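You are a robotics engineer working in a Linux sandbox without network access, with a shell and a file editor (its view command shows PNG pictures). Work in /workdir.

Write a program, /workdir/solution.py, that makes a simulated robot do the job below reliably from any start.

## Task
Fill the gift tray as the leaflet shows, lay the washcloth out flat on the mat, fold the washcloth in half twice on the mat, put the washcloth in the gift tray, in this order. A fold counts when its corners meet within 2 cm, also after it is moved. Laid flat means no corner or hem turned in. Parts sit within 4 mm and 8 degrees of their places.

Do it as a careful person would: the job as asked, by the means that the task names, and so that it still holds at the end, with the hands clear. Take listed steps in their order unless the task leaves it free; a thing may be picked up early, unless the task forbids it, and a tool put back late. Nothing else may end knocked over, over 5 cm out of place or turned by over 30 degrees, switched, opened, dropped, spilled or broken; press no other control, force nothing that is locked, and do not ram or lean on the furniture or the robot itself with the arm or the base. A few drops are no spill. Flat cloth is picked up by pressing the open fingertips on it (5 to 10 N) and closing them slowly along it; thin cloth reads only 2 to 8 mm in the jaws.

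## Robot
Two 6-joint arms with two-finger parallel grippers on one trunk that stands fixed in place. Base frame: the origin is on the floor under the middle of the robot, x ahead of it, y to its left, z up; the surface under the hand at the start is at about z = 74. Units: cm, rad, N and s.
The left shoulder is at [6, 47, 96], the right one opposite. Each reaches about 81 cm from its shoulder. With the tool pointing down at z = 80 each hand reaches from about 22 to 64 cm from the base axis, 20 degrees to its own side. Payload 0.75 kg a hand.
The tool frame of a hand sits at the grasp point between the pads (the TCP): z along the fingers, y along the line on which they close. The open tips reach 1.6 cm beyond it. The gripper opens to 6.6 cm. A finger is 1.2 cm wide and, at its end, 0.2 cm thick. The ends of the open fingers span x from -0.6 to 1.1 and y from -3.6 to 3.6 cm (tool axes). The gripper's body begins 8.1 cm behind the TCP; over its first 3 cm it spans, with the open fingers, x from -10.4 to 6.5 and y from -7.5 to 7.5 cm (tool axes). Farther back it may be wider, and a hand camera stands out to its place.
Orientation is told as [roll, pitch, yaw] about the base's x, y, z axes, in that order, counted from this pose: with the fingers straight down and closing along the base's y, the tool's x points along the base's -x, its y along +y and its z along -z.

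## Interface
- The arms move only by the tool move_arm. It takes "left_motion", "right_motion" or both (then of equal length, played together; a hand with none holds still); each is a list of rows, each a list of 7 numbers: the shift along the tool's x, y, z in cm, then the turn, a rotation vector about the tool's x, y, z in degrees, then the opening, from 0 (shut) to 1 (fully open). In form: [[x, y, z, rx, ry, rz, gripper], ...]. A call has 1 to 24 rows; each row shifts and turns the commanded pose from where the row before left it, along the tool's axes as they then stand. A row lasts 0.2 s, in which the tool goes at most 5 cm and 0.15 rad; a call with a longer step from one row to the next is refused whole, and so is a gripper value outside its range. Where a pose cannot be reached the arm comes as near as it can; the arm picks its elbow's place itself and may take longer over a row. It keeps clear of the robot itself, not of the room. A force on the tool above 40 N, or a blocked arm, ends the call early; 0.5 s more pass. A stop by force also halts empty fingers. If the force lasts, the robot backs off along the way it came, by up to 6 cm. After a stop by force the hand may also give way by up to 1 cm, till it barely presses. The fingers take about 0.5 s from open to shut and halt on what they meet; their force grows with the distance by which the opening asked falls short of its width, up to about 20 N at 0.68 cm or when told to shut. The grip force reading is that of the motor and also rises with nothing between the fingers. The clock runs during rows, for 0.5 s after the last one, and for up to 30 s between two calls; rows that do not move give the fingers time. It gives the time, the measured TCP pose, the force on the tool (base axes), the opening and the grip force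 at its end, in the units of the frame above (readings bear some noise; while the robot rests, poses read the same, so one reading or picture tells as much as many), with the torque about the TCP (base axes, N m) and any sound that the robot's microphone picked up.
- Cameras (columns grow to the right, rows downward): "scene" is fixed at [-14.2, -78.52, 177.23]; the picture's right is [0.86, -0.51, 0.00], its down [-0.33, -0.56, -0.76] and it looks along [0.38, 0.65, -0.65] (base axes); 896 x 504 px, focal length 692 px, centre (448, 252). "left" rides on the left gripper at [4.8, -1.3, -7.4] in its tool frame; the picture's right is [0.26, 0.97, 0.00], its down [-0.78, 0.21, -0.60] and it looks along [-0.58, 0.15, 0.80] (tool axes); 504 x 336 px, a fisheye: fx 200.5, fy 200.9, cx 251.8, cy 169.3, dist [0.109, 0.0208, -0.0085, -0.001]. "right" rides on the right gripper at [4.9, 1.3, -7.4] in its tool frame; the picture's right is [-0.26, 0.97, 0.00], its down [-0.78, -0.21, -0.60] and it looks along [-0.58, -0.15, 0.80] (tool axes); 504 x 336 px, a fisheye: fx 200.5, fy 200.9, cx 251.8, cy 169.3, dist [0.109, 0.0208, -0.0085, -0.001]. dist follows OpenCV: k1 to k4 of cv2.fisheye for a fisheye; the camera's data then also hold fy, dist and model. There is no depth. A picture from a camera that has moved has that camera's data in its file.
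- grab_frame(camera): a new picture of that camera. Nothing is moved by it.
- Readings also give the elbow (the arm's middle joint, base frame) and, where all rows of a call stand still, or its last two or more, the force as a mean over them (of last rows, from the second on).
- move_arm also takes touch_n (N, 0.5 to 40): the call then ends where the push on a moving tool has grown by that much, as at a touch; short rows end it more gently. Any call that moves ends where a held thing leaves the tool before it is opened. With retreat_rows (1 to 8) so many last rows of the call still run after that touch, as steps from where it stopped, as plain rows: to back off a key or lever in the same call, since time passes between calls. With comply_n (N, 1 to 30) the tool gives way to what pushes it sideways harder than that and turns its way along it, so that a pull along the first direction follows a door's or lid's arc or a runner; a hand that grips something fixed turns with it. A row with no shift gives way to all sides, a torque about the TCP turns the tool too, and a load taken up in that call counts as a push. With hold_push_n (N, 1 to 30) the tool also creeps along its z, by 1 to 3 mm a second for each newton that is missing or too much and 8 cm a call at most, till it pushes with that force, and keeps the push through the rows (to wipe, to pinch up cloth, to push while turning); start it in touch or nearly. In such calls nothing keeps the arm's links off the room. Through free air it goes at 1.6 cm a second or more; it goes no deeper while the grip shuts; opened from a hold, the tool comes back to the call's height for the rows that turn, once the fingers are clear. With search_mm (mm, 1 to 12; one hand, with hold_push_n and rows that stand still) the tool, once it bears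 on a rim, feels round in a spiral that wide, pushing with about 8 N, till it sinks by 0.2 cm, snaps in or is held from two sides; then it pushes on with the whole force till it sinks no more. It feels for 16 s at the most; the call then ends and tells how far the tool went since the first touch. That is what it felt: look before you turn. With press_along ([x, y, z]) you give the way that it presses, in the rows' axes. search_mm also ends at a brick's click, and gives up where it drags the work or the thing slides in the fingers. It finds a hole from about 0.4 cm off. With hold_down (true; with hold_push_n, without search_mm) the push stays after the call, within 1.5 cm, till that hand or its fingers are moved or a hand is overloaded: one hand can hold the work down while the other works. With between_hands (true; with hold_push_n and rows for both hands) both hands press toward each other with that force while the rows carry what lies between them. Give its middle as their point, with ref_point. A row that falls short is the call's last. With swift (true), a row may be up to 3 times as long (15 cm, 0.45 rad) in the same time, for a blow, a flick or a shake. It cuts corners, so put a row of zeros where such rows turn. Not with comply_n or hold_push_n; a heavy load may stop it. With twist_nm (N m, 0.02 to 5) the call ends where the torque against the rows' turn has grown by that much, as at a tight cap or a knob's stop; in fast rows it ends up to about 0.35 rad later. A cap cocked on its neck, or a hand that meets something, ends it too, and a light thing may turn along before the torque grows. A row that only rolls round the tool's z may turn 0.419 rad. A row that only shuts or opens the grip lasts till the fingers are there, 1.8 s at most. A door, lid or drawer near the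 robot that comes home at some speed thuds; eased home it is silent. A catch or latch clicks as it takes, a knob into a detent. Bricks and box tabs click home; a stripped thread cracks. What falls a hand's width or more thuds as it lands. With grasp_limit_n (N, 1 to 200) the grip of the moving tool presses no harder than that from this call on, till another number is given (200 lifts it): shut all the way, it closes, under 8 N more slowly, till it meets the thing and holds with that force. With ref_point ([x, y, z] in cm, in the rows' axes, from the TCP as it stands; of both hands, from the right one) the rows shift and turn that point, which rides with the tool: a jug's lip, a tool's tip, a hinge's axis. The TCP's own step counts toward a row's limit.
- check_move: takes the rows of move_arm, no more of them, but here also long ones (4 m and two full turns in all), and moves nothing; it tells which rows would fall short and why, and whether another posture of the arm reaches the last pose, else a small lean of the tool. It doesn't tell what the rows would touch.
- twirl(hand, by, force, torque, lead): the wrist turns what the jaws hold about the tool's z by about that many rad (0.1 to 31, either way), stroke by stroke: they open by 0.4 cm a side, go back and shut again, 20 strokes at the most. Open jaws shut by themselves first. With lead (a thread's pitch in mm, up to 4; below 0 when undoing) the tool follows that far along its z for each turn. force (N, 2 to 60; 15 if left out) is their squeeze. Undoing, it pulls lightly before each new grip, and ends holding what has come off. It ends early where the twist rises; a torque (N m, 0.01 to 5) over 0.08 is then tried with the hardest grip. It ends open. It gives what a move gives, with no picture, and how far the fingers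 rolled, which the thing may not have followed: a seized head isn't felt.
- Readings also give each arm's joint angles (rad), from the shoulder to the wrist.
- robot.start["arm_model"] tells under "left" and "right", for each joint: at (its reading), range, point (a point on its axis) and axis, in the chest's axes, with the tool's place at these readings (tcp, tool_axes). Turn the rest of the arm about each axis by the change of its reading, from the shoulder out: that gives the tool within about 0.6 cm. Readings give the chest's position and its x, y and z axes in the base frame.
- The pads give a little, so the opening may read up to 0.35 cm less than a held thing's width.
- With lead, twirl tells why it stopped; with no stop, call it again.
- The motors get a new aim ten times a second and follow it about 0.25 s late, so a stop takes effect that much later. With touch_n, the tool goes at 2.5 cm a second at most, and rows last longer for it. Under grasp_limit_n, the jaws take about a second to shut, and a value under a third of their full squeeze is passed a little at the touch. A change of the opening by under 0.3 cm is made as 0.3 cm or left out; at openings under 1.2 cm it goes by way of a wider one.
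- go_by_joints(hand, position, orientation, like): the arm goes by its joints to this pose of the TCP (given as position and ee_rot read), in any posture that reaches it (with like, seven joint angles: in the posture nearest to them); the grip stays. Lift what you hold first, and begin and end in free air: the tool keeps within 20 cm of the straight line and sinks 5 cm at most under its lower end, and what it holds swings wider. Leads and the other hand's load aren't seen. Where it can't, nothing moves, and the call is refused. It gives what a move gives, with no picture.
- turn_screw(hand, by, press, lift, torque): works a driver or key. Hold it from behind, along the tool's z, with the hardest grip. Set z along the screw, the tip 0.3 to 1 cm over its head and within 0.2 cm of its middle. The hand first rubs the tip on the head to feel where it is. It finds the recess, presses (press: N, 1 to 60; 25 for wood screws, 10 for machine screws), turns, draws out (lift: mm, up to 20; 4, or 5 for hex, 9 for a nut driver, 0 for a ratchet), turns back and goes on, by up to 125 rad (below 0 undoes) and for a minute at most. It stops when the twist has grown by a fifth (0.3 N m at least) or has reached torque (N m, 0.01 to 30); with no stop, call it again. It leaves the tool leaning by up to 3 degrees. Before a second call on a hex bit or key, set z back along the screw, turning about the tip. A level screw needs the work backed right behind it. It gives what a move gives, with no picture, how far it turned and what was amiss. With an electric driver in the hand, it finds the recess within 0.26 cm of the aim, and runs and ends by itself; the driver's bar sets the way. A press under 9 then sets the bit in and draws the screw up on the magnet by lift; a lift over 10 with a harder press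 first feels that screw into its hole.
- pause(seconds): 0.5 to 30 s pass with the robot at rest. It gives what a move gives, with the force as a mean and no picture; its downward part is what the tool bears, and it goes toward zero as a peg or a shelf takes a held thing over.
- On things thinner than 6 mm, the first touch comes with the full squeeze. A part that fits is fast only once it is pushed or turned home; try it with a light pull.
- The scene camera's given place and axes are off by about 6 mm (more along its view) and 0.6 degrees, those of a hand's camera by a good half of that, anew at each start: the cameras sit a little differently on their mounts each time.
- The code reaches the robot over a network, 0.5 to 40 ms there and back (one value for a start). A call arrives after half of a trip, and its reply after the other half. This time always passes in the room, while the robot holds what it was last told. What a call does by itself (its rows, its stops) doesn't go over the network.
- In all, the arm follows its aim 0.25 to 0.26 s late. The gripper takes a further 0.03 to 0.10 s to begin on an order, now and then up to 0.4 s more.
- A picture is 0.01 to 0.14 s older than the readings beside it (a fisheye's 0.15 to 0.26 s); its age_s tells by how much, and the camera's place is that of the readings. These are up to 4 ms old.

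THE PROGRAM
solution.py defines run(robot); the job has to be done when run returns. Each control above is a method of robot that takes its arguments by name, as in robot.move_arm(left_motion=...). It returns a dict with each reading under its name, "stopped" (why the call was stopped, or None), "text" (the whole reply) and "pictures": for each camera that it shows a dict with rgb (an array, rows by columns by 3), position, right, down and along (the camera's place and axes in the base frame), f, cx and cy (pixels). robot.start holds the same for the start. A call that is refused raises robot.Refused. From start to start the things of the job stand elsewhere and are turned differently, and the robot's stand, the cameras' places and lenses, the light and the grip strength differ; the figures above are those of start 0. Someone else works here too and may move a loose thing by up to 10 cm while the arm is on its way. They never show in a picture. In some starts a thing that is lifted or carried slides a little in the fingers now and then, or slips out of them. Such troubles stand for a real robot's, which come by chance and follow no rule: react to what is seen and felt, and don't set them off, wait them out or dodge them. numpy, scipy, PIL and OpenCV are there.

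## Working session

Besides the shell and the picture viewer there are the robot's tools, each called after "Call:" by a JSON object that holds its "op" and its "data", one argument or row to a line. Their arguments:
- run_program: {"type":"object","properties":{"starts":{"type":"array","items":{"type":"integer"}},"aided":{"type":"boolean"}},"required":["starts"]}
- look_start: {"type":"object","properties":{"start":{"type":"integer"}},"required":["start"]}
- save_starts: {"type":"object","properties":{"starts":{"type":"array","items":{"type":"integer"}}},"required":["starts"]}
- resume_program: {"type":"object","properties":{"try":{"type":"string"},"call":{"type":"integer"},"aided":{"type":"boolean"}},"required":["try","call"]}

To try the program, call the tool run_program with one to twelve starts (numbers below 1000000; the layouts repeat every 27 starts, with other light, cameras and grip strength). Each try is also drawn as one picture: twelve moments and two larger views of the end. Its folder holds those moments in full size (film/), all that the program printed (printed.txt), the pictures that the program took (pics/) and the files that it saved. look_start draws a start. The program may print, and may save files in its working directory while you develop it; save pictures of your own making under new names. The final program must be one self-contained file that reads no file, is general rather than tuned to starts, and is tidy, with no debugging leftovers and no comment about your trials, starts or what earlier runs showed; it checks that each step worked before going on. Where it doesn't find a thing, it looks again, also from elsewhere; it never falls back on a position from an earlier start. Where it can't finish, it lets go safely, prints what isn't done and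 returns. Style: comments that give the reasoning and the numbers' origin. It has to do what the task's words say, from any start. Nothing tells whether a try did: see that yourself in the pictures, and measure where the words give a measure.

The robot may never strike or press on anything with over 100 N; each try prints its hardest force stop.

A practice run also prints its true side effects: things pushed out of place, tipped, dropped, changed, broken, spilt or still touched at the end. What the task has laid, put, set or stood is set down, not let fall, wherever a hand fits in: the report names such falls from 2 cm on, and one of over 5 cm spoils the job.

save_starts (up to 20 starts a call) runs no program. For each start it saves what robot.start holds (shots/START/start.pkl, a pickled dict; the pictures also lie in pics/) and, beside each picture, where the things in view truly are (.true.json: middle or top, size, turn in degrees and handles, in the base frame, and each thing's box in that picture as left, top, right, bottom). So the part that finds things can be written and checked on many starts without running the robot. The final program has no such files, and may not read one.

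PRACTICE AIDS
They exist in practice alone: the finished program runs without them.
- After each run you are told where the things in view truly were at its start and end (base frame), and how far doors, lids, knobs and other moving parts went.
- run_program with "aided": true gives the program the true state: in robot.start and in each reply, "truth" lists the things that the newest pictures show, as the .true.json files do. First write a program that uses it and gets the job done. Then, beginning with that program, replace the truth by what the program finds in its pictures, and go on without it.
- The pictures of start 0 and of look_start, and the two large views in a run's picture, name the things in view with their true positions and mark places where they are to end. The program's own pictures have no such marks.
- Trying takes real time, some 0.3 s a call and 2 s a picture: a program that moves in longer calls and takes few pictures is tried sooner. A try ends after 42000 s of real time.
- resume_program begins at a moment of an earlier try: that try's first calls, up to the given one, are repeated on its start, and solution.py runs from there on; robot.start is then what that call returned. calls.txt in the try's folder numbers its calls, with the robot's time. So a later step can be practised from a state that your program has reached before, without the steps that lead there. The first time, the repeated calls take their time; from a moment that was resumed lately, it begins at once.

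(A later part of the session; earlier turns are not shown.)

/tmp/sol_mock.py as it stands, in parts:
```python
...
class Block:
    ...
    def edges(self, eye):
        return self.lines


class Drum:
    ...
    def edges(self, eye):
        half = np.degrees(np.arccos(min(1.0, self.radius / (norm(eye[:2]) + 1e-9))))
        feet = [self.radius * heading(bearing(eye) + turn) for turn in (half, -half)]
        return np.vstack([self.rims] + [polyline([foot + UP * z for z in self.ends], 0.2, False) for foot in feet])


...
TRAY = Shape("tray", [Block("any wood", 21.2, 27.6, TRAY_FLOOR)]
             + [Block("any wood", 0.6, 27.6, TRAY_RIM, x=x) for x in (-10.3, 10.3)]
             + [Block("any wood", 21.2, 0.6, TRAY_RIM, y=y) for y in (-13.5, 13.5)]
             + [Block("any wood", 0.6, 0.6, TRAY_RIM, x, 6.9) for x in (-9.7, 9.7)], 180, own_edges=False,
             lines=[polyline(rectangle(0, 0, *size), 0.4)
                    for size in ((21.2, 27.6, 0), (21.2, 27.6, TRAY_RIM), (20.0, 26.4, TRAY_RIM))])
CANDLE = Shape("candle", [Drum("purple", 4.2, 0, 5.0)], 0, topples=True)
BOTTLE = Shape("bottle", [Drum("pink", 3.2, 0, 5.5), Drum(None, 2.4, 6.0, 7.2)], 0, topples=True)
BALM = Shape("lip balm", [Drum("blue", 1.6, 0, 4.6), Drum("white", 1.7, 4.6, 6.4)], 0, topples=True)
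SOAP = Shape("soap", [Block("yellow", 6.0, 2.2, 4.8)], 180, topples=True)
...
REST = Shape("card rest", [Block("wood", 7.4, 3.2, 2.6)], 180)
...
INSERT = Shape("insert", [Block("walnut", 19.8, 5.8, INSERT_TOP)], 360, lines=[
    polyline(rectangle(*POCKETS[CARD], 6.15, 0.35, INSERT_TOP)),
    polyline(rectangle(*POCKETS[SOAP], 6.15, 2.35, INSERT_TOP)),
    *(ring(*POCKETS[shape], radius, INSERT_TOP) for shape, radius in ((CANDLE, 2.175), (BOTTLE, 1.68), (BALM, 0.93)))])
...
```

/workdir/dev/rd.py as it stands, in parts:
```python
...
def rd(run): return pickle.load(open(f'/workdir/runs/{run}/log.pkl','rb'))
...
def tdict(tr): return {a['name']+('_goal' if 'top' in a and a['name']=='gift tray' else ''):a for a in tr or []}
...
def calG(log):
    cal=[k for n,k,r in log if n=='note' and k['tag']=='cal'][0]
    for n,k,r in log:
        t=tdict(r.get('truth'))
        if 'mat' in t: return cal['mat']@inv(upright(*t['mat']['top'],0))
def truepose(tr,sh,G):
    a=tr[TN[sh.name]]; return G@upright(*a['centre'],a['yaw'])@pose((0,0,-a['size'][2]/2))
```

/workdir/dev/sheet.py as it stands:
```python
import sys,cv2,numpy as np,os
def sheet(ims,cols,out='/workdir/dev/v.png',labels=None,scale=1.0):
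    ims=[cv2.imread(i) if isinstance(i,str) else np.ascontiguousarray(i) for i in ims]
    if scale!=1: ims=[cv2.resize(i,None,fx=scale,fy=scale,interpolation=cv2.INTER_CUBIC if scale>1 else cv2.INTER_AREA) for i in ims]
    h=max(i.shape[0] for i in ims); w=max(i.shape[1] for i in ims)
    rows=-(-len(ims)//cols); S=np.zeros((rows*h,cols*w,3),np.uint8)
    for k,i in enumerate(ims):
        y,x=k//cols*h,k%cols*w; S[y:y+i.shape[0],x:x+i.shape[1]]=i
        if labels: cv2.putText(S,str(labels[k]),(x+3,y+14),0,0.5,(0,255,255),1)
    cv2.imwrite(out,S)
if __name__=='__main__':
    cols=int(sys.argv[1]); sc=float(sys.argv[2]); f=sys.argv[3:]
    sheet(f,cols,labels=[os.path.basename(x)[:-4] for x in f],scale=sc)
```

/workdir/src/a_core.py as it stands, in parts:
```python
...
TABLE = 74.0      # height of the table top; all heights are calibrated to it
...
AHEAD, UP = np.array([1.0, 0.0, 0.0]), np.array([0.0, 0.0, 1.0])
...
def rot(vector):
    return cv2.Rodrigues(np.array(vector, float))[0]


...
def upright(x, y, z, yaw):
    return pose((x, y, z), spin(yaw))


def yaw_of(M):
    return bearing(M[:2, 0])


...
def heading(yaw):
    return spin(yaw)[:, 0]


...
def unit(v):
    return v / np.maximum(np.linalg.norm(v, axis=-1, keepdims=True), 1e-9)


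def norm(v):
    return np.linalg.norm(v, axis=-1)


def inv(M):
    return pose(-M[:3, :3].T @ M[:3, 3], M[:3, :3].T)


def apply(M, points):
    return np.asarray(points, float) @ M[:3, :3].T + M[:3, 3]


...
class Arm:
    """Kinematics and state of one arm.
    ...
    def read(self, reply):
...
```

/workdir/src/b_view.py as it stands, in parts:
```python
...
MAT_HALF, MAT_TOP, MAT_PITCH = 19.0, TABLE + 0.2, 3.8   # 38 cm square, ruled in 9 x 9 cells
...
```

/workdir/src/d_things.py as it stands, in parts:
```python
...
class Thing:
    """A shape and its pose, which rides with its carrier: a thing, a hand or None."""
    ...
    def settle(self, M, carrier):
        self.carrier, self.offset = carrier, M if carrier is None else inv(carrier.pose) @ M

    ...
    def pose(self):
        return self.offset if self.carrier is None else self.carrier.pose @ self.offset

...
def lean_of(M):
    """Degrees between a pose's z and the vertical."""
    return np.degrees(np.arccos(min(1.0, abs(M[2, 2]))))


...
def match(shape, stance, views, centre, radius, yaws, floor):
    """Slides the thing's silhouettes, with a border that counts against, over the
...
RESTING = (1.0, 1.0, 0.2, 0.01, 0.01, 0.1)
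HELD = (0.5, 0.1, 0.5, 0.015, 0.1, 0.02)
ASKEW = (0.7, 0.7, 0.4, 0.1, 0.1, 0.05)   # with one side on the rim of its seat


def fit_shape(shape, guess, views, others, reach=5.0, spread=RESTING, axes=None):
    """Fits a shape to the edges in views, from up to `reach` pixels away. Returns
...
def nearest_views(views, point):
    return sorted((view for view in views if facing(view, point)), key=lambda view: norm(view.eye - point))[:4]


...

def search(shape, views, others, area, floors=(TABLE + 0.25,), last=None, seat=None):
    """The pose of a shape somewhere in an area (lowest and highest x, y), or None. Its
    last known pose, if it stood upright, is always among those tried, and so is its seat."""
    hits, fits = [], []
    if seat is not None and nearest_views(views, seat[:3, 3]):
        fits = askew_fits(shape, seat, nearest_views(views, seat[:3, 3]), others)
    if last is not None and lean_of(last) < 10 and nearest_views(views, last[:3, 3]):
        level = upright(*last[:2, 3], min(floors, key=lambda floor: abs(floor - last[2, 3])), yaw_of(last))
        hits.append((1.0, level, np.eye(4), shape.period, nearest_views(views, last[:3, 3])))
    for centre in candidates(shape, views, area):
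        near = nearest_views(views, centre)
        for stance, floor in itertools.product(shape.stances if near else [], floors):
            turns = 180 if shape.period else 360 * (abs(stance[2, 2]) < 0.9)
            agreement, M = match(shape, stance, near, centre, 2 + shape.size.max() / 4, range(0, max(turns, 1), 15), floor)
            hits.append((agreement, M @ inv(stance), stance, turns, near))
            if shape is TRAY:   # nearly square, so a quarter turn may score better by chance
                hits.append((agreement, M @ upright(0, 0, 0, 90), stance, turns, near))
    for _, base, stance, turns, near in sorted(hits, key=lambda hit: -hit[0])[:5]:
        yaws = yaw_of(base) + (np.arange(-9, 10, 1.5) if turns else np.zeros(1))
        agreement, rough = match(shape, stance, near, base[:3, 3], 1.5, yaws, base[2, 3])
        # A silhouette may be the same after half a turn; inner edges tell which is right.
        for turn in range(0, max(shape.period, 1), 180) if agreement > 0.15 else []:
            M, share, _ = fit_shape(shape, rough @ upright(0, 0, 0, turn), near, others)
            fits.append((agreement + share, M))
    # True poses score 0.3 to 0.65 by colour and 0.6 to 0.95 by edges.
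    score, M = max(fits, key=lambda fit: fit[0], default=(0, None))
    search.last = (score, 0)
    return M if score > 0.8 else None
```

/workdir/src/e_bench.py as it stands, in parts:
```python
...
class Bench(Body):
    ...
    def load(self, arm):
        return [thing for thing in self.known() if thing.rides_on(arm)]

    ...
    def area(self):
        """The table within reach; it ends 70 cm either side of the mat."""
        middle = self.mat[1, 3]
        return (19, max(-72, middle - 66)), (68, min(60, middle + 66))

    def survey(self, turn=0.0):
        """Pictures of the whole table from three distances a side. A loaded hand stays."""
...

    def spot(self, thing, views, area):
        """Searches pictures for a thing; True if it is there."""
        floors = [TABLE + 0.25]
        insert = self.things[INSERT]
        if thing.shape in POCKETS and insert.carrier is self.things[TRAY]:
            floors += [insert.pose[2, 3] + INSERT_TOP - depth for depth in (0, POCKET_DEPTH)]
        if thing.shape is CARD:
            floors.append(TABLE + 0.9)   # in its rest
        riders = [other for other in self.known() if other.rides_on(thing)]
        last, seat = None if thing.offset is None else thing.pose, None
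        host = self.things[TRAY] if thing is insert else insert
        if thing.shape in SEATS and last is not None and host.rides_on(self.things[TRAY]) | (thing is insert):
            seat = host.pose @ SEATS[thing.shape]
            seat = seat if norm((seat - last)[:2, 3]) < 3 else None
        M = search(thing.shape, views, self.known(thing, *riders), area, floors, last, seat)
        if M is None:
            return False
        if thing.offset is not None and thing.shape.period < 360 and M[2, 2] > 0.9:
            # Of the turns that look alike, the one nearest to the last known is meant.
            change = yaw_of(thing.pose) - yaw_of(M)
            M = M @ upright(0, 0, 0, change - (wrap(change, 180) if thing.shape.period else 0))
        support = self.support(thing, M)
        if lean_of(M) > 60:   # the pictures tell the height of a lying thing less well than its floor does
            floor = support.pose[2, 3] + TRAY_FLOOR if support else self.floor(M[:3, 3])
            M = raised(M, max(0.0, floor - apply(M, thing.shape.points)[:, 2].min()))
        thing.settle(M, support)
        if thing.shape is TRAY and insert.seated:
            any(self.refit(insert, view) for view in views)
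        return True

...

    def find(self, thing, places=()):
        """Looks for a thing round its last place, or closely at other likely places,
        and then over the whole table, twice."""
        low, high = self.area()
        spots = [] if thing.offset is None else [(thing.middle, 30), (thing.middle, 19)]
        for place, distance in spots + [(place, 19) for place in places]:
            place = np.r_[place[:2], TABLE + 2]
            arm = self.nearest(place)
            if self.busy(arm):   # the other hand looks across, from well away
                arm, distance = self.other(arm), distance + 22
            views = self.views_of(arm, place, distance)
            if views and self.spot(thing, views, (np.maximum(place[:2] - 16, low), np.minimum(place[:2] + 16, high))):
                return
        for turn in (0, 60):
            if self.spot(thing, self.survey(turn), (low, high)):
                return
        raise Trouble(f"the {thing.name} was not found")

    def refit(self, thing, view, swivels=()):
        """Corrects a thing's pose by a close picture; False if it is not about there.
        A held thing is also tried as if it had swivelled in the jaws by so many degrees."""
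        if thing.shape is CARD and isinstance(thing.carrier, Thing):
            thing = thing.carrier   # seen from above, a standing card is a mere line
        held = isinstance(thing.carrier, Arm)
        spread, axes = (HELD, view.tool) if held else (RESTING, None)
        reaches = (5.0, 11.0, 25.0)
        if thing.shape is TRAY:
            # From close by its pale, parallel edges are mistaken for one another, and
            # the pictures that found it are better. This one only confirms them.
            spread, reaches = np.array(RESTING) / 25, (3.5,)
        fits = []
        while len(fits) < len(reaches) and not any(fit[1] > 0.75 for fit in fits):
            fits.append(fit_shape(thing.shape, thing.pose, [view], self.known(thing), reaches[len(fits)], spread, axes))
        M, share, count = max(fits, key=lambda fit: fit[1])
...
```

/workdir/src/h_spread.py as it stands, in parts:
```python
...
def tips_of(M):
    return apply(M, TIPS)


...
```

```bash
cd /workdir && cat > dev/t_f3.py <<'E'
exec(open('/workdir/dev/rd.py').read())
np.set_printoptions(precision=1,suppress=True,linewidth=220)
rows=[]
for f in sorted(sum([glob.glob(f'/workdir/runs/{r}*/log.pkl') for r in sys.argv[1:]],[])):
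    log=pickle.load(open(f,'rb')); st=log[0][2]; arms={h:Arm(h,st) for h in('left','right')}; G=calG(log)
    cal=[k for n,k,r in log if n=='note' and k['tag']=='cal'][0]; side=1 if cal['mat'][1,3]>0 else -1
    for i,(n,k,r) in enumerate(log):
        if n=='note' and k['tag']=='view':
            arms[k['arm']].errors=k['errors']; arms[k['arm']].mounts=k['mounts']
        if n=='note' and k['tag']=='state' and k['name']=='FLAT':
            C=np.array(k['C']); j=i
            while j<len(log) and not(log[j][0]=='note' and log[j][1]['tag']=='say' and log[j][1]['text'].startswith('pinch')): j+=1
            m=j
            while m<len(log) and not(log[m][0]=='note' and log[m][1]['tag']=='state'): m+=1
            if m>=len(log) or log[m][1]['name'] not in('fold1','laid1'): continue
            rs=[e[2] for e in log[i:j] if e[0]=='move_arm'][-2:]+[e[2] for e in log[j:m] if e[0]=='move_arm']
            s=f'{f.split("/")[3]} {k["n"]:3d} '; row=dict(run=f.split("/")[3])
            for nm,sd in (('A',side),('B',-side)):
                h='left' if sd>0 else 'right'; a=arms[h]; o=np.argsort(-sd*C[:,1])[:2]; o=o[np.argsort(C[o,0])]; u=unit(C[o[1]]-C[o[0]]); mid=C[o].mean(0)
                a.read(rs[1]); p=(tips_of(a.tool)-mid)@u
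                s+=f'| {nm}{h[0]} p {p:5.2f} w {rs[1][h+"_gripper_width"]:.2f} lean {lean_of(a.tool):2.0f}'; out=[]
                for r_ in rs[1:]:
                    a.read(r_); t=tips_of(a.tool); D=apply(G,tdict(r_['truth'])['washcloth']['own_corners'])
                    e=D[o[1]]-D[o[0]]; hang=t[2]>85
                    if r_ is rs[1]: s+=f' shut {((D[o[1]]-t)@u+(D[o[0]]-t)@u):5.1f}'
                    elif hang: s+=f' hang {-e[2]:5.1f} ({norm(D[o[1]]-t)-norm(D[o[0]]-t):4.1f}) y{e[1]*side:4.1f}'
                    else: s+=f' {-e[0]:5.1f}'
                s+=f' y{e[1]*side:4.1f} '
            print(s)
E
python3 dev/t_f3.py 023 024 | cut -c1-230
```

```text
024_start271 114 | Ar p  0.73 w 0.40 lean  1 shut  -0.5 hang  -0.1 (-0.1) y 0.7  -1.5  -1.5 hang   0.3 (-0.9) y 0.9 y 0.9 | Bl p -0.54 w 0.42 lean  1 shut   2.5 hang   3.0 ( 2.7) y 1.0   2.0   1.8 hang   0.2 ( 1.4) y 1.4 y 1.4 
024_start271 321 | Ar p  0.92 w 0.38 lean  1 shut  -0.4 hang  -0.2 (-0.3) y 0.4  -1.6  -1.6 hang   0.7 (-0.8) y 0.7 y 0.7 | Bl p -0.30 w 0.63 lean  1 shut   1.0 hang   1.0 ( 1.0) y 1.6   0.7   0.7 hang   0.5 ( 0.8) y 0.9 y 0.9 
024_start271 472 | Ar p  0.73 w 0.38 lean  1 shut  -0.2 hang   0.2 ( 0.2) y-0.2  -1.2  -1.2 hang  -0.0 (-0.9) y 0.0 y 0.0 | Bl p -0.78 w 0.61 lean  1 shut   1.7 hang   1.9 ( 1.6) y-0.4  -0.1  -0.2 hang   0.6 ( 0.2) y-0.1 y-0.1 
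024_start280 112 | Ar p  0.70 w 0.38 lean  1 shut  -0.8 hang  -0.4 (-0.6) y 0.7  -1.7  -1.7 hang   0.2 (-1.1) y 1.0 y 1.0 | Bl p -0.94 w 0.38 lean  1 shut   3.0 hang   3.3 ( 2.8) y 0.6   1.1   0.9 hang   1.6 ( 1.6) y 1.1 y 1.1 
024_start280 215 | Ar p  0.14 w 0.38 lean  1 shut   0.2 hang   0.1 ( 0.0) y 1.6  -1.3  -0.8  -0.8 hang   0.6 (-0.3) y 1.5 y 1.5 | Bl p -0.68 w 0.49 lean  1 shut   2.7 hang   3.0 ( 2.8) y 1.8   1.7   2.3   2.2 hang   0.5 ( 1.9) y 1
024_start282 426 | Ar p  0.42 w 0.38 lean  1 shut  -0.3 hang  -0.3 (-0.2) y 1.0  -1.3  -1.4  -1.3 hang   0.9 (-0.4) y 1.3 y 1.3 | Bl p -0.94 w 0.64 lean  1 shut   2.3 hang   2.8 ( 2.5) y 1.0   2.5   2.6   2.4 hang   0.4 ( 2.2) y 1
024_start283 139 | Al p  0.40 w 0.46 lean  1 shut  -0.1 hang  -0.2 (-0.1) y 1.0  -1.2  -1.3  -1.3 hang   0.4 (-0.6) y 1.5 y 1.5 | Br p -0.62 w 0.36 lean  1 shut   2.8 hang   2.8 ( 2.5) y 1.2   1.8   2.0   1.9 hang   0.7 ( 1.9) y 1
024_start283 268 | Al p  0.82 w 0.46 lean  1 shut  -0.7 hang  -0.5 (-0.4) y 0.1  -1.1  -1.1 hang   1.1 (-0.1) y 1.5 y 1.5 | Br p -0.52 w 0.38 lean  1 shut   2.9 hang   3.1 ( 2.7) y 1.3   2.1   2.0 hang   0.9 ( 2.1) y 1.5 y 1.5 
024_start291 349 | Ar p  0.42 w 0.39 lean  1 shut   0.0 hang   0.1 ( 0.0) y 1.0  -1.1  -1.1 hang   0.2 (-0.8) y 1.0 y 1.0 | Bl p -0.45 w 0.39 lean  1 shut   0.9 hang   1.5 ( 1.6) y 3.0  -0.1  -0.3 hang   0.8 ( 0.2) y 2.6 y 2.6 
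024_start293 461 | Al p  0.40 w 0.47 lean  1 shut   0.2 hang   0.1 ( 0.1) y 1.3  -0.8  -0.7 hang   0.3 (-0.3) y 1.8 y 1.8 | Br p -0.84 w 0.44 lean  1 shut   2.7 hang   3.4 ( 3.3) y 1.3   2.3   2.1 hang   1.0 ( 2.2) y 1.4 y 1.4 
024_start296 222 | Ar p  0.92 w 0.38 lean  1 shut  -0.9 hang  -0.1 (-0.3) y 0.5  -1.4  -1.5 hang   0.5 (-0.8) y 1.4 y 1.4 | Bl p -0.85 w 0.42 lean  1 shut   3.2 hang   3.0 ( 2.9) y 0.8   2.0   2.0 hang  -0.1 ( 1.4) y 0.9 y 0.9 
024_start296 326 | Ar p  0.43 w 0.38 lean  1 shut  -0.0 hang  -0.0 ( 0.1) y 1.3  -1.3  -1.0  -0.9 hang   0.2 (-0.5) y 1.5 y 1.5 | Bl p -0.42 w 0.38 lean  1 shut   2.7 hang   3.1 ( 2.9) y 1.1   1.3   1.7   1.7 hang   0.5 ( 1.5) y 1
024_start296 409 | Ar p  0.82 w 0.38 lean  2 shut   0.4 hang  -0.3 (-0.1) y-0.2  -1.3  -0.8  -0.9 hang   0.5 (-0.4) y 1.1 y 1.1 | Bl p -0.64 w 0.41 lean  1 shut   2.9 hang   3.0 ( 3.0) y 0.6   1.5   1.5   1.2 hang  -0.1 ( 0.8) y 1
```

```bash
cd /workdir
cat dev/t_e13.py | head -60; python3 dev/t_e13.py 024_start271 024_start280 024_start283 024_start296 024_start291 024_start282 024_start293 2>&1 | grep -v "nudge" | cut -c1-250 | head -120
```

```text
exec(open('/workdir/dev/rd.py').read())
def gaps(C): return cdist(C[:,:2],C[:,:2]).max()
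for run in sys.argv[1:]:
    log=rd(run); print('==',run); order=None; way=out=None
    for n,k,r in log:
        if n!='note': continue
        t=f"[{k['n']} t{k['time']:.0f}]"
        if k['tag']=='say' and any(k['text'].startswith(w) for w in('LOST','UNFOLD','STOP','SHORT','size','wall','Trace','no nudge','one hand','pair')) and k['time']>60: print(t,k['text'][:110])
        if k['tag']!='state': continue
        C=k['C']
        if k['name']=='FLAT': print(t,'FLAT',k['open'])
        if k['name']=='inspect':
            order=k['order']; ax=k['axes']; loc=(C[order]-k['point'])@ax; st=k['stage']
            own=loc[[0,3]] if st==0 else loc[[1,2]] if st==1 else loc[[1,2,3,0]]
            if st: way,out=ax[:,0],ax[:,1]
            print(t,'insp',st,(own-own.max(0)*(1,1,0)).round(1).tolist(),'gap %.2f'%gaps(own),'res',np.array([Layers.misses(own[None],s)[0].mean() for s in k['sights']]))
        if k['name']=='judged':
            print(t,'   odds %.2f'%k['odds'],[k['guess'][s].round(1).tolist() for s in sorted(k['stages'])[-1:] if s>1] or [k['guess'][s].round(1).tolist() for s in(1,0)])
        if k['name'] in('lifted','cshut','chang'): print(t,k['name'],'w',k['w'],'lean',k['lean'])
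        if k['name'] in('released','cdone'): print(t,k['name'],'gap %.2f'%gaps(C))
== 024_start271
[56 t68] pair 1.06 [61.56 26.83] sq 0.76 cost 0.12 [41.67 12.94] sq 0.91 cost 0.73
[85 t105] pair 2.05 [51.31 16.97] sq 0.87 cost 0.00 [33.14 -3.37] sq 0.67 cost 0.00
[114 t144] FLAT 1.0
[129 t168] size [30.61 15.84] 456 90.0
[140 t186] insp 1 [[-1.4, 0.0, 0.3], [0.0, -1.8, 0.5]] gap 2.28 res [0.02 0.04 0.08]
[152 t206] insp 0 [[0.0, -1.5, 0.3], [-0.9, 0.0, 0.6]] gap 1.75 res [-0.07 -0.01]
[152 t206]    odds 0.03 [[[-1.4, 0.0, 0.3], [0.0, -1.9, 0.4]], [[0.0, -1.7, 0.4], [-1.1, -0.0, 0.7]]]
[170 t243] STOP stopped in row 8 (left hand): the held thing left the tool; the commanded pose is now the measured one
[170 t243] LOST a hand was stopped on its way
[172 t246] UNFOLD
[176 t250] pair 1.54 [29.64  6.33] sq 0.10 cost 0.00 [ 32.21 -21.67] sq 0.57 cost 0.00
[199 t290] pair 1.36 [47.56 10.69] sq 0.89 cost 0.00 [32.96 -4.77] sq 0.88 cost 0.00
[228 t327] pair 2.35 [41.03 18.61] sq 0.96 cost 0.38 [29.3  -8.55] sq 0.79 cost 0.00
[252 t361] pair 2.67 [33.09 15.16] sq 0.99 cost 0.00 [ 26.09 -13.96] sq 0.90 cost 0.10
[259 t370] LOST the right hand missed the cloth
[265 t376] pair 1.41 [ 25.8  -13.94] sq 0.75 cost 0.28 [ 54.6  -17.96] sq 0.44 cost 0.38
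[292 t416] pair 2.59 [29.34 10.27] sq 0.83 cost 0.00 [ 32.27 -18.98] sq 0.83 cost 0.00
[321 t458] FLAT 0.99
[336 t486] size [30.29 15.76] 453 88.0
[347 t505] insp 1 [[-0.9, 0.0, 0.3], [0.0, -0.7, 0.8]] gap 1.14 res [0.01 0.25]
[359 t524] insp 0 [[0.0, -1.6, 0.3], [-0.7, 0.0, 1.0]] gap 1.75 res [-0.13  0.01 -0.01]
[359 t524]    odds 0.41 [[[-0.8, -0.0, 0.7], [-0.0, -0.8, 1.0]], [[-0.0, -1.5, 0.4], [-0.8, -0.0, 1.1]]]
[365 t540] STOP stopped in row 8 (right hand): the held thing left the tool; the commanded pose is now the measured one
[365 t540] LOST a hand was stopped on its way
[367 t543] UNFOLD
[371 t547] pair 1.91 [31.68  8.57] sq 0.69 cost 0.00 [ 30.42 -20.41] sq 0.27 cost 0.00
[390 t576] STOP stopped in row 1 (right hand): the held thing left the tool; the commanded pose is now the measured one
[390 t576] LOST a hand was stopped on its way
[397 t588] pair 0.0
[397 t588] one hand left [40.33  5.29] 0.99
[418 t622] pair 0.8 [54.93 11.41] sq 0.89 cost 0.05 [ 40.69 -18.02] sq 0.02 cost 0.00
[443 t656] pair 2.35 [31.86 -2.51] sq 0.68 cost 0.00 [ 48.29 -26.4 ] sq 0.80 cost 0.00
[472 t697] FLAT 1.0
[487 t726] size [30.01 16.02] 453 91.0
[498 t744] insp 1 [[0.0, -0.2, 0.3], [-0.1, 0.0, 0.9]] gap 0.22 res [0.04 0.24 0.1 ]
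[510 t763] insp 0 [[0.0, -1.2, 0.3], [-0.0, 0.0, 0.3]] gap 1.20 res [0.05 0.14 0.02]
[510 t763]    odds 0.34 [[[-0.1, -0.0, 0.4], [-0.3, -0.4, 1.4]], [[-0.2, -0.5, 0.4], [-0.2, -0.1, 0.5]]]
[520 t786] STOP stopped in row 9 (right hand): the held thing left the tool; the commanded pose is now the measured one
[520 t786] LOST a hand was stopped on its way
[522 t789] UNFOLD
== 024_start280
[55 t67] pair 1.26 [58.98 28.26] sq 0.86 cost 0.00 [41.43 10.95] sq 0.91 cost 0.72
[84 t104] pair 1.87 [33.06 -2.53] sq 0.77 cost 0.00 [ 56.78 -20.29] sq 0.58 cost 0.13
[112 t142] FLAT 1.0
[127 t167] size [30.4  15.81] 457 90.0
[138 t184] insp 1 [[-1.1, 0.0, 0.3], [0.0, -0.9, 1.9]] gap 1.42 res [-0.07 -0.05  0.08]
[150 t204] insp 0 [[0.0, -1.7, 0.3], [-1.0, 0.0, 0.5]] gap 1.97 res [-0.02 -0.08 -0.  ]
[150 t204]    odds 0.17 [[[-1.2, -0.0, 0.3], [-0.0, -0.9, 1.8]], [[-0.0, -1.9, 0.3], [-1.1, -0.0, 0.5]]]
[160 t226] STOP stopped in row 9 (right hand): the held thing left the tool; the commanded pose is now the measured one
[160 t226] LOST a hand was stopped on its way
[162 t229] UNFOLD
[166 t233] pair 1.57 [32.01  8.12] sq 0.35 cost 0.00 [ 31.46 -20.75] sq 0.27 cost 0.00
[190 t272] pair 1.25 [57.04 12.49] sq 0.54 cost 0.23 [34.91 -0.58] sq 0.96 cost 0.00
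[215 t306] FLAT 0.99
[231 t341] size [30.86 15.92] 457 92.0
[242 t358] insp 1 [[-1.5, 0.0, 0.3], [0.0, -2.1, 0.8]] gap 2.58 res [ 0.   -0.01  0.02]
[254 t379] insp 0 [[0.0, -0.8, 0.6], [-1.5, 0.0, 1.2]] gap 1.70 res [-0.05 -0.06  0.09]
[254 t379]    odds 0.01 [[[-1.5, 0.0, 0.3], [-0.0, -2.2, 0.6]], [[-0.0, -0.9, 0.3], [-1.5, -0.0, 1.2]]]
[296 t449] size [30.68 15.49] 449 96.0
[308 t471] insp 1 [[-1.3, 0.0, 0.3], [0.0, -0.8, 0.7]] gap 1.57 res [-0.02  0.    0.03]
[319 t491] insp 0 [[0.0, -0.8, 0.5], [-1.7, 0.0, 1.1]] gap 1.89 res [-0.04 -0.04  0.09]
[319 t491]    odds 0.44 [[[-1.3, 0.0, 0.3], [0.0, -1.1, 0.7]], [[0.0, -0.8, 0.3], [-1.4, -0.0, 1.1]]]
[328 t503] lifted w 0.61 lean 10
[335 t515] released gap 1.57
[339 t519] size [15.49 15.86] 229 95.0
[359 t550] insp 2 [[-1.3, 0.0, 0.3], [0.0, -0.8, 0.7], [-0.8, -0.1, 1.4], [-1.5, -0.7, 2.3]] gap 1.57 res [-0.02  0.16  0.09  0.05  0.08]
[359 t550]    odds 0.57 [[[-1.3, -0.0, 0.3], [-0.0, -1.1, 0.6], [-0.8, -0.5, 1.0], [-1.3, -0.7, 2.2]]]
[370 t565] STOP stopped in row 2 (right hand): the held thing left the tool; the commanded pose is now the measured one
[371 t566] cshut w 1.07 lean 27
[372 t569] chang w 0.99 lean 16
[375 t577] cdone gap 1.81
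[379 t580] size [15.21 15.63] 220 104.0
[399 t612] insp 3 [[-1.2, 0.0, 0.3], [0.0, -0.8, 0.5], [-0.9, -0.3, 1.4], [-1.8, -0.6, 2.3]] gap 1.81 res [ 0.03  0.35  0.22 -0.02 -0.23]
[399 t612]    odds 0.53 [[[-1.5, -0.1, 0.6], [-0.1, -0.9, 0.6], [-1.1, -0.4, 1.1], [-1.5, -0.4, 2.2]]]
[427 t662] size [15.53 15.84] 229 102.0
[427 t662] UNFOLD
[431 t664] pair 0.0
[431 t664] one hand left [23.91  8.81] 0.48
[448 t692] pair 0.82 [40.46 17.16] sq 0.68 cost 0.00 [ 47.53 -11.56] sq 0.02 cost 0.00
== 024_start283
[59 t75] pair 0.0
[59 t75] one hand left [58.23 41.33] 0.91
[80 t112] pair 0.87 [48.18  3.18] sq 0.27 cost 0.10 [ 34.55 -21.25] sq 0.64 cost 0.00
[110 t151] pair 2.54 [34.   20.55] sq 0.77 cost 0.00 [27.65 -7.94] sq 0.83 cost 0.00
[139 t191] FLAT 0.99
[155 t219] size [30.21 15.88] 445 -93.0
[166 t237] insp 1 [[-1.2, 0.0, 0.7], [0.0, -1.9, 1.4]] gap 2.30 res [-0.08 -0.09]
[178 t256] insp 0 [[0.0, -1.2, 0.3], [-1.5, 0.0, 0.7]] gap 1.98 res [-0.17 -0.21  0.01]
[178 t256]    odds 0.04 [[[-1.4, -0.0, 0.7], [-0.0, -2.0, 1.1]], [[-0.0, -1.2, 0.3], [-1.5, -0.0, 0.7]]]
[212 t319] UNFOLD
[216 t323] pair 1.69 [30.88 22.53] sq 0.50 cost 0.00 [26.89 -5.83] sq 0.27 cost 0.00
[239 t360] pair 2.69 [32.86 13.18] sq 0.77 cost 0.00 [ 35.3  -15.78] sq 0.97 cost 0.00
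[268 t399] FLAT 1.0
[283 t426] size [30.26 15.7 ] 446 -92.0
[294 t443] insp 1 [[-1.5, 0.0, 0.6], [0.0, -2.0, 1.5]] gap 2.50 res [-0.05 -0.09  0.02]
[306 t463] insp 0 [[0.0, -1.1, 0.3], [-1.5, 0.0, 1.4]] gap 1.86 res [-0.12 -0.34  0.01]
[306 t463]    odds 0.07 [[[-1.4, 0.0, 0.5], [0.0, -2.0, 1.4]], [[0.0, -0.9, 0.3], [-1.5, 0.0, 1.4]]]
[344 t534] size [30.51 15.38] 437 -105.0
[355 t553] insp 1 [[-1.3, 0.0, 0.6], [0.0, -1.7, 1.5]] gap 2.14 res [-0.01 -0.09  0.07]
[366 t573] insp 0 [[0.0, -2.0, 0.4], [-1.8, 0.0, 1.1]] gap 2.68 res [-0.14 -0.29  0.06]
[366 t573]    odds 0.04 [[[-1.4, -0.0, 0.5], [-0.0, -1.6, 1.2]], [[-0.0, -1.7, 0.3], [-1.5, -0.0, 1.0]]]
[375 t584] lifted w 0.57 lean 11
[382 t596] released gap 2.24
[386 t600] size [15.39 15.34] 220 -108.0
[406 t634] insp 2 [[-1.4, 0.0, 0.5], [0.0, -1.5, 1.5], [-1.2, -0.3, 1.3], [-1.7, -2.2, 2.8]] gap 2.24 res [-0.08 -0.08 -0.29  0.16  0.16]
[406 t634]    odds 0.01 [[[-1.5, -0.0, 0.3], [-0.0, -1.7, 0.9], [-0.9, -0.6, 1.2], [-0.9, -1.8, 2.3]]]
[415 t645] SHORT ["right hand out of reach, approached as far as the arm can: row 1 (row 1: the arm would meet the robot'
[416 t647] cshut w 1.15 lean 17
[417 t647] SHORT ["right hand out of reach, approached as far as the arm can: row 1 (row 1: the arm would meet the robot'
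[417 t647] LOST a hand was stopped on its way
[419 t651] UNFOLD
[423 t654] pair 0.0
[423 t654] one hand right [25.51 -2.67] 0.0
[444 t691] pair 1.1 [48.2  12.55] sq 0.03 cost 0.00 [ 51.81 -12.69] sq 0.96 cost 0.00
== 024_start296
[58 t75] pair 0.0
[58 t75] one hand left [60.14 39.18] 0.6
[75 t108] pair 0.53 [44.59 14.44] sq 0.50 cost 0.00 [ 43.19 -16.87] sq 0.01 cost 0.00
[100 t148] pair 1.9 [34.71 -2.06] sq 0.75 cost 0.00 [ 49.16 -25.67] sq 0.52 cost 0.00
```

```bash
cd /workdir && cp -r src src_024 && python3 - <<'E'
import re
def sub(path, old, new):
    s=open(path).read(); assert s.count(old)==1,(path,old,s.count(old)); open(path,'w').write(s.replace(old,new))
d='src/d_things.py'; e='src/e_bench.py'; f='src/f_tray.py'
sub(d,'''def search(shape, views, others, area, floors=(TABLE + 0.25,), last=None, seat=None):
    """The pose of a shape somewhere in an area (lowest and highest x, y), or None. Its
    last known pose, if it stood upright, is always among those tried, and so is its seat."""
''','''def propped_fits(shape, rough, views, others):
    """Scored poses of a thing that has fallen onto others, and lies higher and aslant."""
    fits, middle = [], pose(apply(rough, shape.middle))
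    slants = [np.zeros(3)] + [0.2 * heading(yaw_of(rough) + turn) for turn in range(0, 360, 90)]
    for lift, slant in itertools.product((1.0, 3.0, 5.0), slants):
        stance = middle @ pose(UP * lift, rot(slant)) @ inv(middle) @ rough
        _, M = match(shape, pose(R=stance[:3, :3]), views, stance[:3, 3], 3.0, [0], stance[2, 3])
        M, share, _ = fit_shape(shape, M, views, others, 9.0, PROPPED)
        agreement, _ = match(shape, pose(R=M[:3, :3]), views, M[:3, 3], 0.3, [0], M[2, 3])
        fits.append((agreement + share - 0.1, M))
    return fits


def search(shape, views, others, area, floors=(TABLE + 0.25,), last=None, seat=None, fallen=False):
    """The pose of a shape somewhere in an area (lowest and highest x, y), or None. Its
    last known pose, if it stood upright, is always among those tried, and so is its seat."""
''')
sub(d,'''            fits.append((agreement + share, M))
    # True poses score 0.3 to 0.65 by colour and 0.6 to 0.95 by edges.
    score, M = max(fits, key=lambda fit: fit[0], default=(0, None))
    search.last = (score, 0)
    return M if score > 0.8 else None''','''            fits.append((agreement + share, M))
    # True poses score 0.3 to 0.65 by colour and 0.6 to 0.95 by edges.
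    score, M = max(fits, key=lambda fit: fit[0], default=(0, None))
    if fallen and M is not None and score < 1.2:
        for turn in range(0, max(shape.period, 1), 180):
            fits += propped_fits(shape, M @ upright(0, 0, 0, turn), nearest_views(views, M[:3, 3]), others)
        score, M = max(fits, key=lambda fit: fit[0])
    search.last = (score, 0)
    return M if score > 0.8 else None''')
sub(d,'''ASKEW = (0.7, 0.7, 0.4, 0.1, 0.1, 0.05)   # with one side on the rim of its seat
''','''ASKEW = (0.7, 0.7, 0.4, 0.1, 0.1, 0.05)   # with one side on the rim of its seat
PROPPED = (1.0, 1.0, 1.0, 0.15, 0.15, 0.1)   # anyhow on other things
''')
sub(e,'''        """The table within reach; it ends 70 cm either side of the mat."""
        middle = self.mat[1, 3]
        return (19, max(-72, middle - 66)), (68, min(60, middle + 66))''','''        """The table within reach; it ends 2.4 cm before the mat, and 70 cm either side of its middle."""
        x, y = self.mat[:2, 3]
        return (x - MAT_HALF - 1.4, max(-72, y - 66)), (68, min(60, y + 66))''')
sub(e,'''    def spot(self, thing, views, area):''','''    def spot(self, thing, views, area, fallen=False):''')
sub(e,'''area, floors, last, seat)''','''area, floors, last, seat, fallen)''')
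sub(e,'''    def find(self, thing, places=()):
        """Looks for a thing round its last place, or closely at other likely places,
        and then over the whole table, twice."""
        low, high = self.area()
        spots''','''    def around(self, place):
        low, high = self.area()
        return np.maximum(place[:2] - 16, low), np.minimum(place[:2] + 16, high)

    def find(self, thing, places=(), fallen=False):
        """Looks for a thing round its last place, or closely at other likely places,
        and then over the whole table, twice. Returns the pictures that show it."""
        spots''')
sub(e,'''            if views and self.spot(thing, views, (np.maximum(place[:2] - 16, low), np.minimum(place[:2] + 16, high))):
                return
        for turn in (0, 60):
            if self.spot(thing, self.survey(turn), (low, high)):
                return
''','''            if views and self.spot(thing, views, self.around(place), fallen):
                return views
        for turn in (0, 60):
            views = self.survey(turn)
            if self.spot(thing, views, self.area(), fallen):
                return views
''')
sub(e,'''        spread, axes = (HELD, view.tool) if held else (RESTING, None)
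''','''        spread, axes = (HELD, view.tool) if held else (ASKEW if 5 < lean_of(thing.pose) < 85 else RESTING, None)
''')
open('dev/t_fallen.py','w').write('''exec(open('/workdir/dev/rd.py').read())
log=rd('024_start274'); G=calG(log)
ns=[k['n'] for n,k,r in log if n=='note' and k['tag']=='view' and k['n']>106]; print(ns)
for group in eval(sys.argv[1]):
    V=views(log,only=group); tr=V[-1].truth; others=[]
    for sh in (TRAY,SOAP,CANDLE,BOTTLE):
        t=Thing(sh); t.settle(truepose(tr,sh,G),None); others.append(t)
    T=apply(G,tr['wooden insert']['centre'])
    for fallen in (False,True):
        t0=time.time(); M=search(INSERT,V,others,(T[:2]-16,T[:2]+16),fallen=fallen)
        print(group,fallen,'score %.2f'%search.last[0],None if M is None else (apply(M,INSERT.middle)-T,round(lean_of(M),1),round(yaw_of(M)-yaw_of(G)-tr['wooden insert']['yaw'],1)),'%.1fs'%(time.time()-t0))
''')
E
python3 dev/t_fallen.py "[]"
```

```text
[109, 112, 115, 118, 121, 124, 127, 130, 133, 136, 139, 142, 145, 148, 151, 154, 157, 160, 163, 166, 169, 172, 175]
```

```bash
cd /workdir && python3 dev/t_fallen.py "[[109,112],[115,118],[124,127],[130,133],[136,139],[145,148],[151,154],[157,160]]"
```

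```text
[109, 112, 115, 118, 121, 124, 127, 130, 133, 136, 139, 142, 145, 148, 151, 154, 157, 160, 163, 166, 169, 172, 175]
[109, 112] False score 1.06 (array([ 0.3 ,  0.14, -1.62]), np.float64(0.1), np.float64(1.6)) 0.1s
[109, 112] True score 1.30 (array([-0.03,  0.05,  0.05]), np.float64(8.5), np.float64(0.5)) 1.1s
[115, 118] False score 1.04 (array([ 0.29, -0.06, -1.46]), np.float64(0.2), np.float64(2.0)) 0.1s
[115, 118] True score 1.10 (array([-0.  ,  0.  ,  0.07]), np.float64(8.7), np.float64(0.6)) 1.0s
[124, 127] False score 1.03 (array([ 0.29, -0.04, -1.41]), np.float64(0.2), np.float64(1.9)) 0.1s
[124, 127] True score 1.13 (array([-0.  ,  0.03,  0.2 ]), np.float64(8.9), np.float64(0.5)) 0.9s
[130, 133] False score 0.96 (array([ 0.36, -0.19, -1.21]), np.float64(0.1), np.float64(3.3)) 0.2s
[130, 133] True score 1.22 (array([-0.01,  0.01, -0.01]), np.float64(8.2), np.float64(0.4)) 1.1s
[136, 139] False score 0.99 (array([ 0.36, -0.04, -1.52]), np.float64(0.1), np.float64(1.9)) 0.1s
[136, 139] True score 1.12 (array([0.05, 0.02, 0.04]), np.float64(9.0), np.float64(0.5)) 1.0s
[145, 148] False score 1.02 (array([ 0.31, -0.05, -1.42]), np.float64(0.2), np.float64(2.4)) 0.1s
[145, 148] True score 1.16 (array([-0.04,  0.02,  0.24]), np.float64(9.2), np.float64(0.5)) 1.0s
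[151, 154] False score 0.98 (array([ 0.18, -0.14, -1.05]), np.float64(0.1), np.float64(2.0)) 0.2s
[151, 154] True score 1.21 (array([-0.02,  0.01, -0.02]), np.float64(8.3), np.float64(0.3)) 1.1s
[157, 160] False score 0.96 (array([ 0.15,  0.2 , -1.75]), np.float64(0.1), np.float64(-0.4)) 0.1s
[157, 160] True score 1.22 (array([-0.02,  0.04,  0.37]), np.float64(10.2), np.float64(0.0)) 1.0s
```

```bash
cd /workdir && sed -i 's/fits.append((agreement + share - 0.1, M))\n    return fits/X/' src/d_things.py && python3 - <<'E'
p='/workdir/src/d_things.py'; s=open(p).read()
s=s.replace('''        fits.append((agreement + share - 0.1, M))
    return fits''','''        fits.append((agreement + share - 0.07, M))
    return fits''').replace("score < 1.2:","score < 1.3:")
open(p,'w').write(s)
open('/workdir/dev/t_fallen2.py','w').write('''exec(open('/workdir/dev/rd.py').read())
for run in sys.argv[1:]:
    log=rd(run); G=calG(log)
    ns=[k['n'] for n,k,r in log if n=='note' and k['tag']=='view' and 20<k['n']<=60]
    V=views(log,only=ns); sv=[v for v in V if v.n<=36]; tr=sv[-1].truth; things={}
    for sh in (TRAY,INSERT,SOAP,CANDLE,BOTTLE,BALM,REST):
        t=Thing(sh); t.settle(truepose(tr,sh,G),None); things[sh]=t
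    s=run
    for sh in (INSERT,SOAP,CANDLE,BOTTLE,BALM,REST):
        T=things[sh].middle
        for fallen in (False,True):
            M=search(sh,sv,[t for k,t in things.items() if k is not sh],(T[:2]-16,T[:2]+16),fallen=fallen)
            s+=(' | %s'%sh.name[:4] if not fallen else ' ->')+(' None' if M is None else ' %.2f e%.1f l%.0f'%(search.last[0],norm(apply(M,sh.middle)-T),lean_of(M)))
    print(s)
''')
E
python3 dev/t_fallen2.py 024_start282 024_start293 024_start291 024_start277 024_start271 024_start280 024_start283 024_start296
```

```text
024_start282 | inse 1.57 e0.1 l0 -> 1.57 e0.1 l0 | soap 1.59 e0.4 l0 -> 1.59 e0.4 l0 | cand 1.49 e0.3 l0 -> 1.49 e0.3 l0 | bott 1.25 e0.2 l0 -> 1.25 e0.2 l0 | lip  1.09 e0.3 l0 -> 1.09 e0.3 l0 | card 1.26 e0.1 l1 -> 1.26 e0.1 l1
024_start293 | inse 1.58 e0.0 l0 -> 1.58 e0.0 l0 | soap 1.52 e0.2 l0 -> 1.52 e0.2 l0 | cand 1.42 e0.3 l0 -> 1.42 e0.3 l0 | bott 1.25 e0.3 l0 -> 1.25 e0.3 l0 | lip  1.15 e0.1 l0 -> 1.15 e0.1 l0 | card 1.26 e0.1 l0 -> 1.26 e0.1 l0
024_start291 | inse 1.57 e0.1 l1 -> 1.57 e0.1 l1 | soap 1.44 e0.2 l0 -> 1.44 e0.2 l0 | cand 1.41 e0.2 l0 -> 1.41 e0.2 l0 | bott 1.09 e0.2 l0 -> 1.09 e0.2 l0 | lip  1.16 e0.2 l0 -> 1.16 e0.2 l0 | card 1.31 e0.2 l0 -> 1.31 e0.2 l0
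024_start277 | inse 1.48 e0.1 l0 -> 1.48 e0.1 l0 | soap 1.46 e0.5 l0 -> 1.46 e0.5 l0 | cand 1.42 e0.3 l0 -> 1.42 e0.3 l0 | bott 1.11 e0.3 l0 -> 1.11 e0.3 l0 | lip  1.23 e0.3 l0 -> 1.23 e0.3 l0 | card 1.28 e0.1 l1 -> 1.28 e0.1 l1
024_start271 | inse 1.59 e0.1 l1 -> 1.59 e0.1 l1 | soap 1.32 e0.3 l0 -> 1.32 e0.3 l0 | cand 1.34 e0.3 l0 -> 1.34 e0.3 l0 | bott 1.21 e0.2 l0 -> 1.21 e0.2 l0 | lip  1.24 e0.2 l0 -> 1.24 e0.2 l0 | card 1.42 e0.1 l0 -> 1.42 e0.1 l0
024_start280 | inse 1.47 e0.2 l0 -> 1.47 e0.2 l0 | soap 1.33 e0.3 l0 -> 1.33 e0.3 l0 | cand 1.45 e0.3 l0 -> 1.45 e0.3 l0 | bott 1.10 e0.3 l0 -> 1.10 e0.3 l0 | lip  1.20 e0.3 l0 -> 1.20 e0.3 l0 | card 1.26 e0.1 l0 -> 1.26 e0.1 l0
024_start283 | inse 1.56 e0.1 l0 -> 1.56 e0.1 l0 | soap 1.43 e0.3 l0 -> 1.43 e0.3 l0 | cand 1.43 e0.2 l0 -> 1.43 e0.2 l0 | bott 1.20 e0.2 l0 -> 1.20 e0.2 l0 | lip  1.26 e0.2 l0 -> 1.26 e0.2 l0 | card 1.34 e0.2 l0 -> 1.34 e0.2 l0
024_start296 | inse 1.54 e0.2 l1 -> 1.54 e0.2 l1 | soap 1.39 e0.3 l0 -> 1.39 e0.3 l0 | cand 1.48 e0.4 l0 -> 1.48 e0.4 l0 | bott 1.13 e0.3 l0 -> 1.13 e0.3 l0 | lip  1.14 e0.3 l0 -> 1.14 e0.3 l0 | card 1.19 e0.2 l1 -> 1.20 e0.2 l4
```

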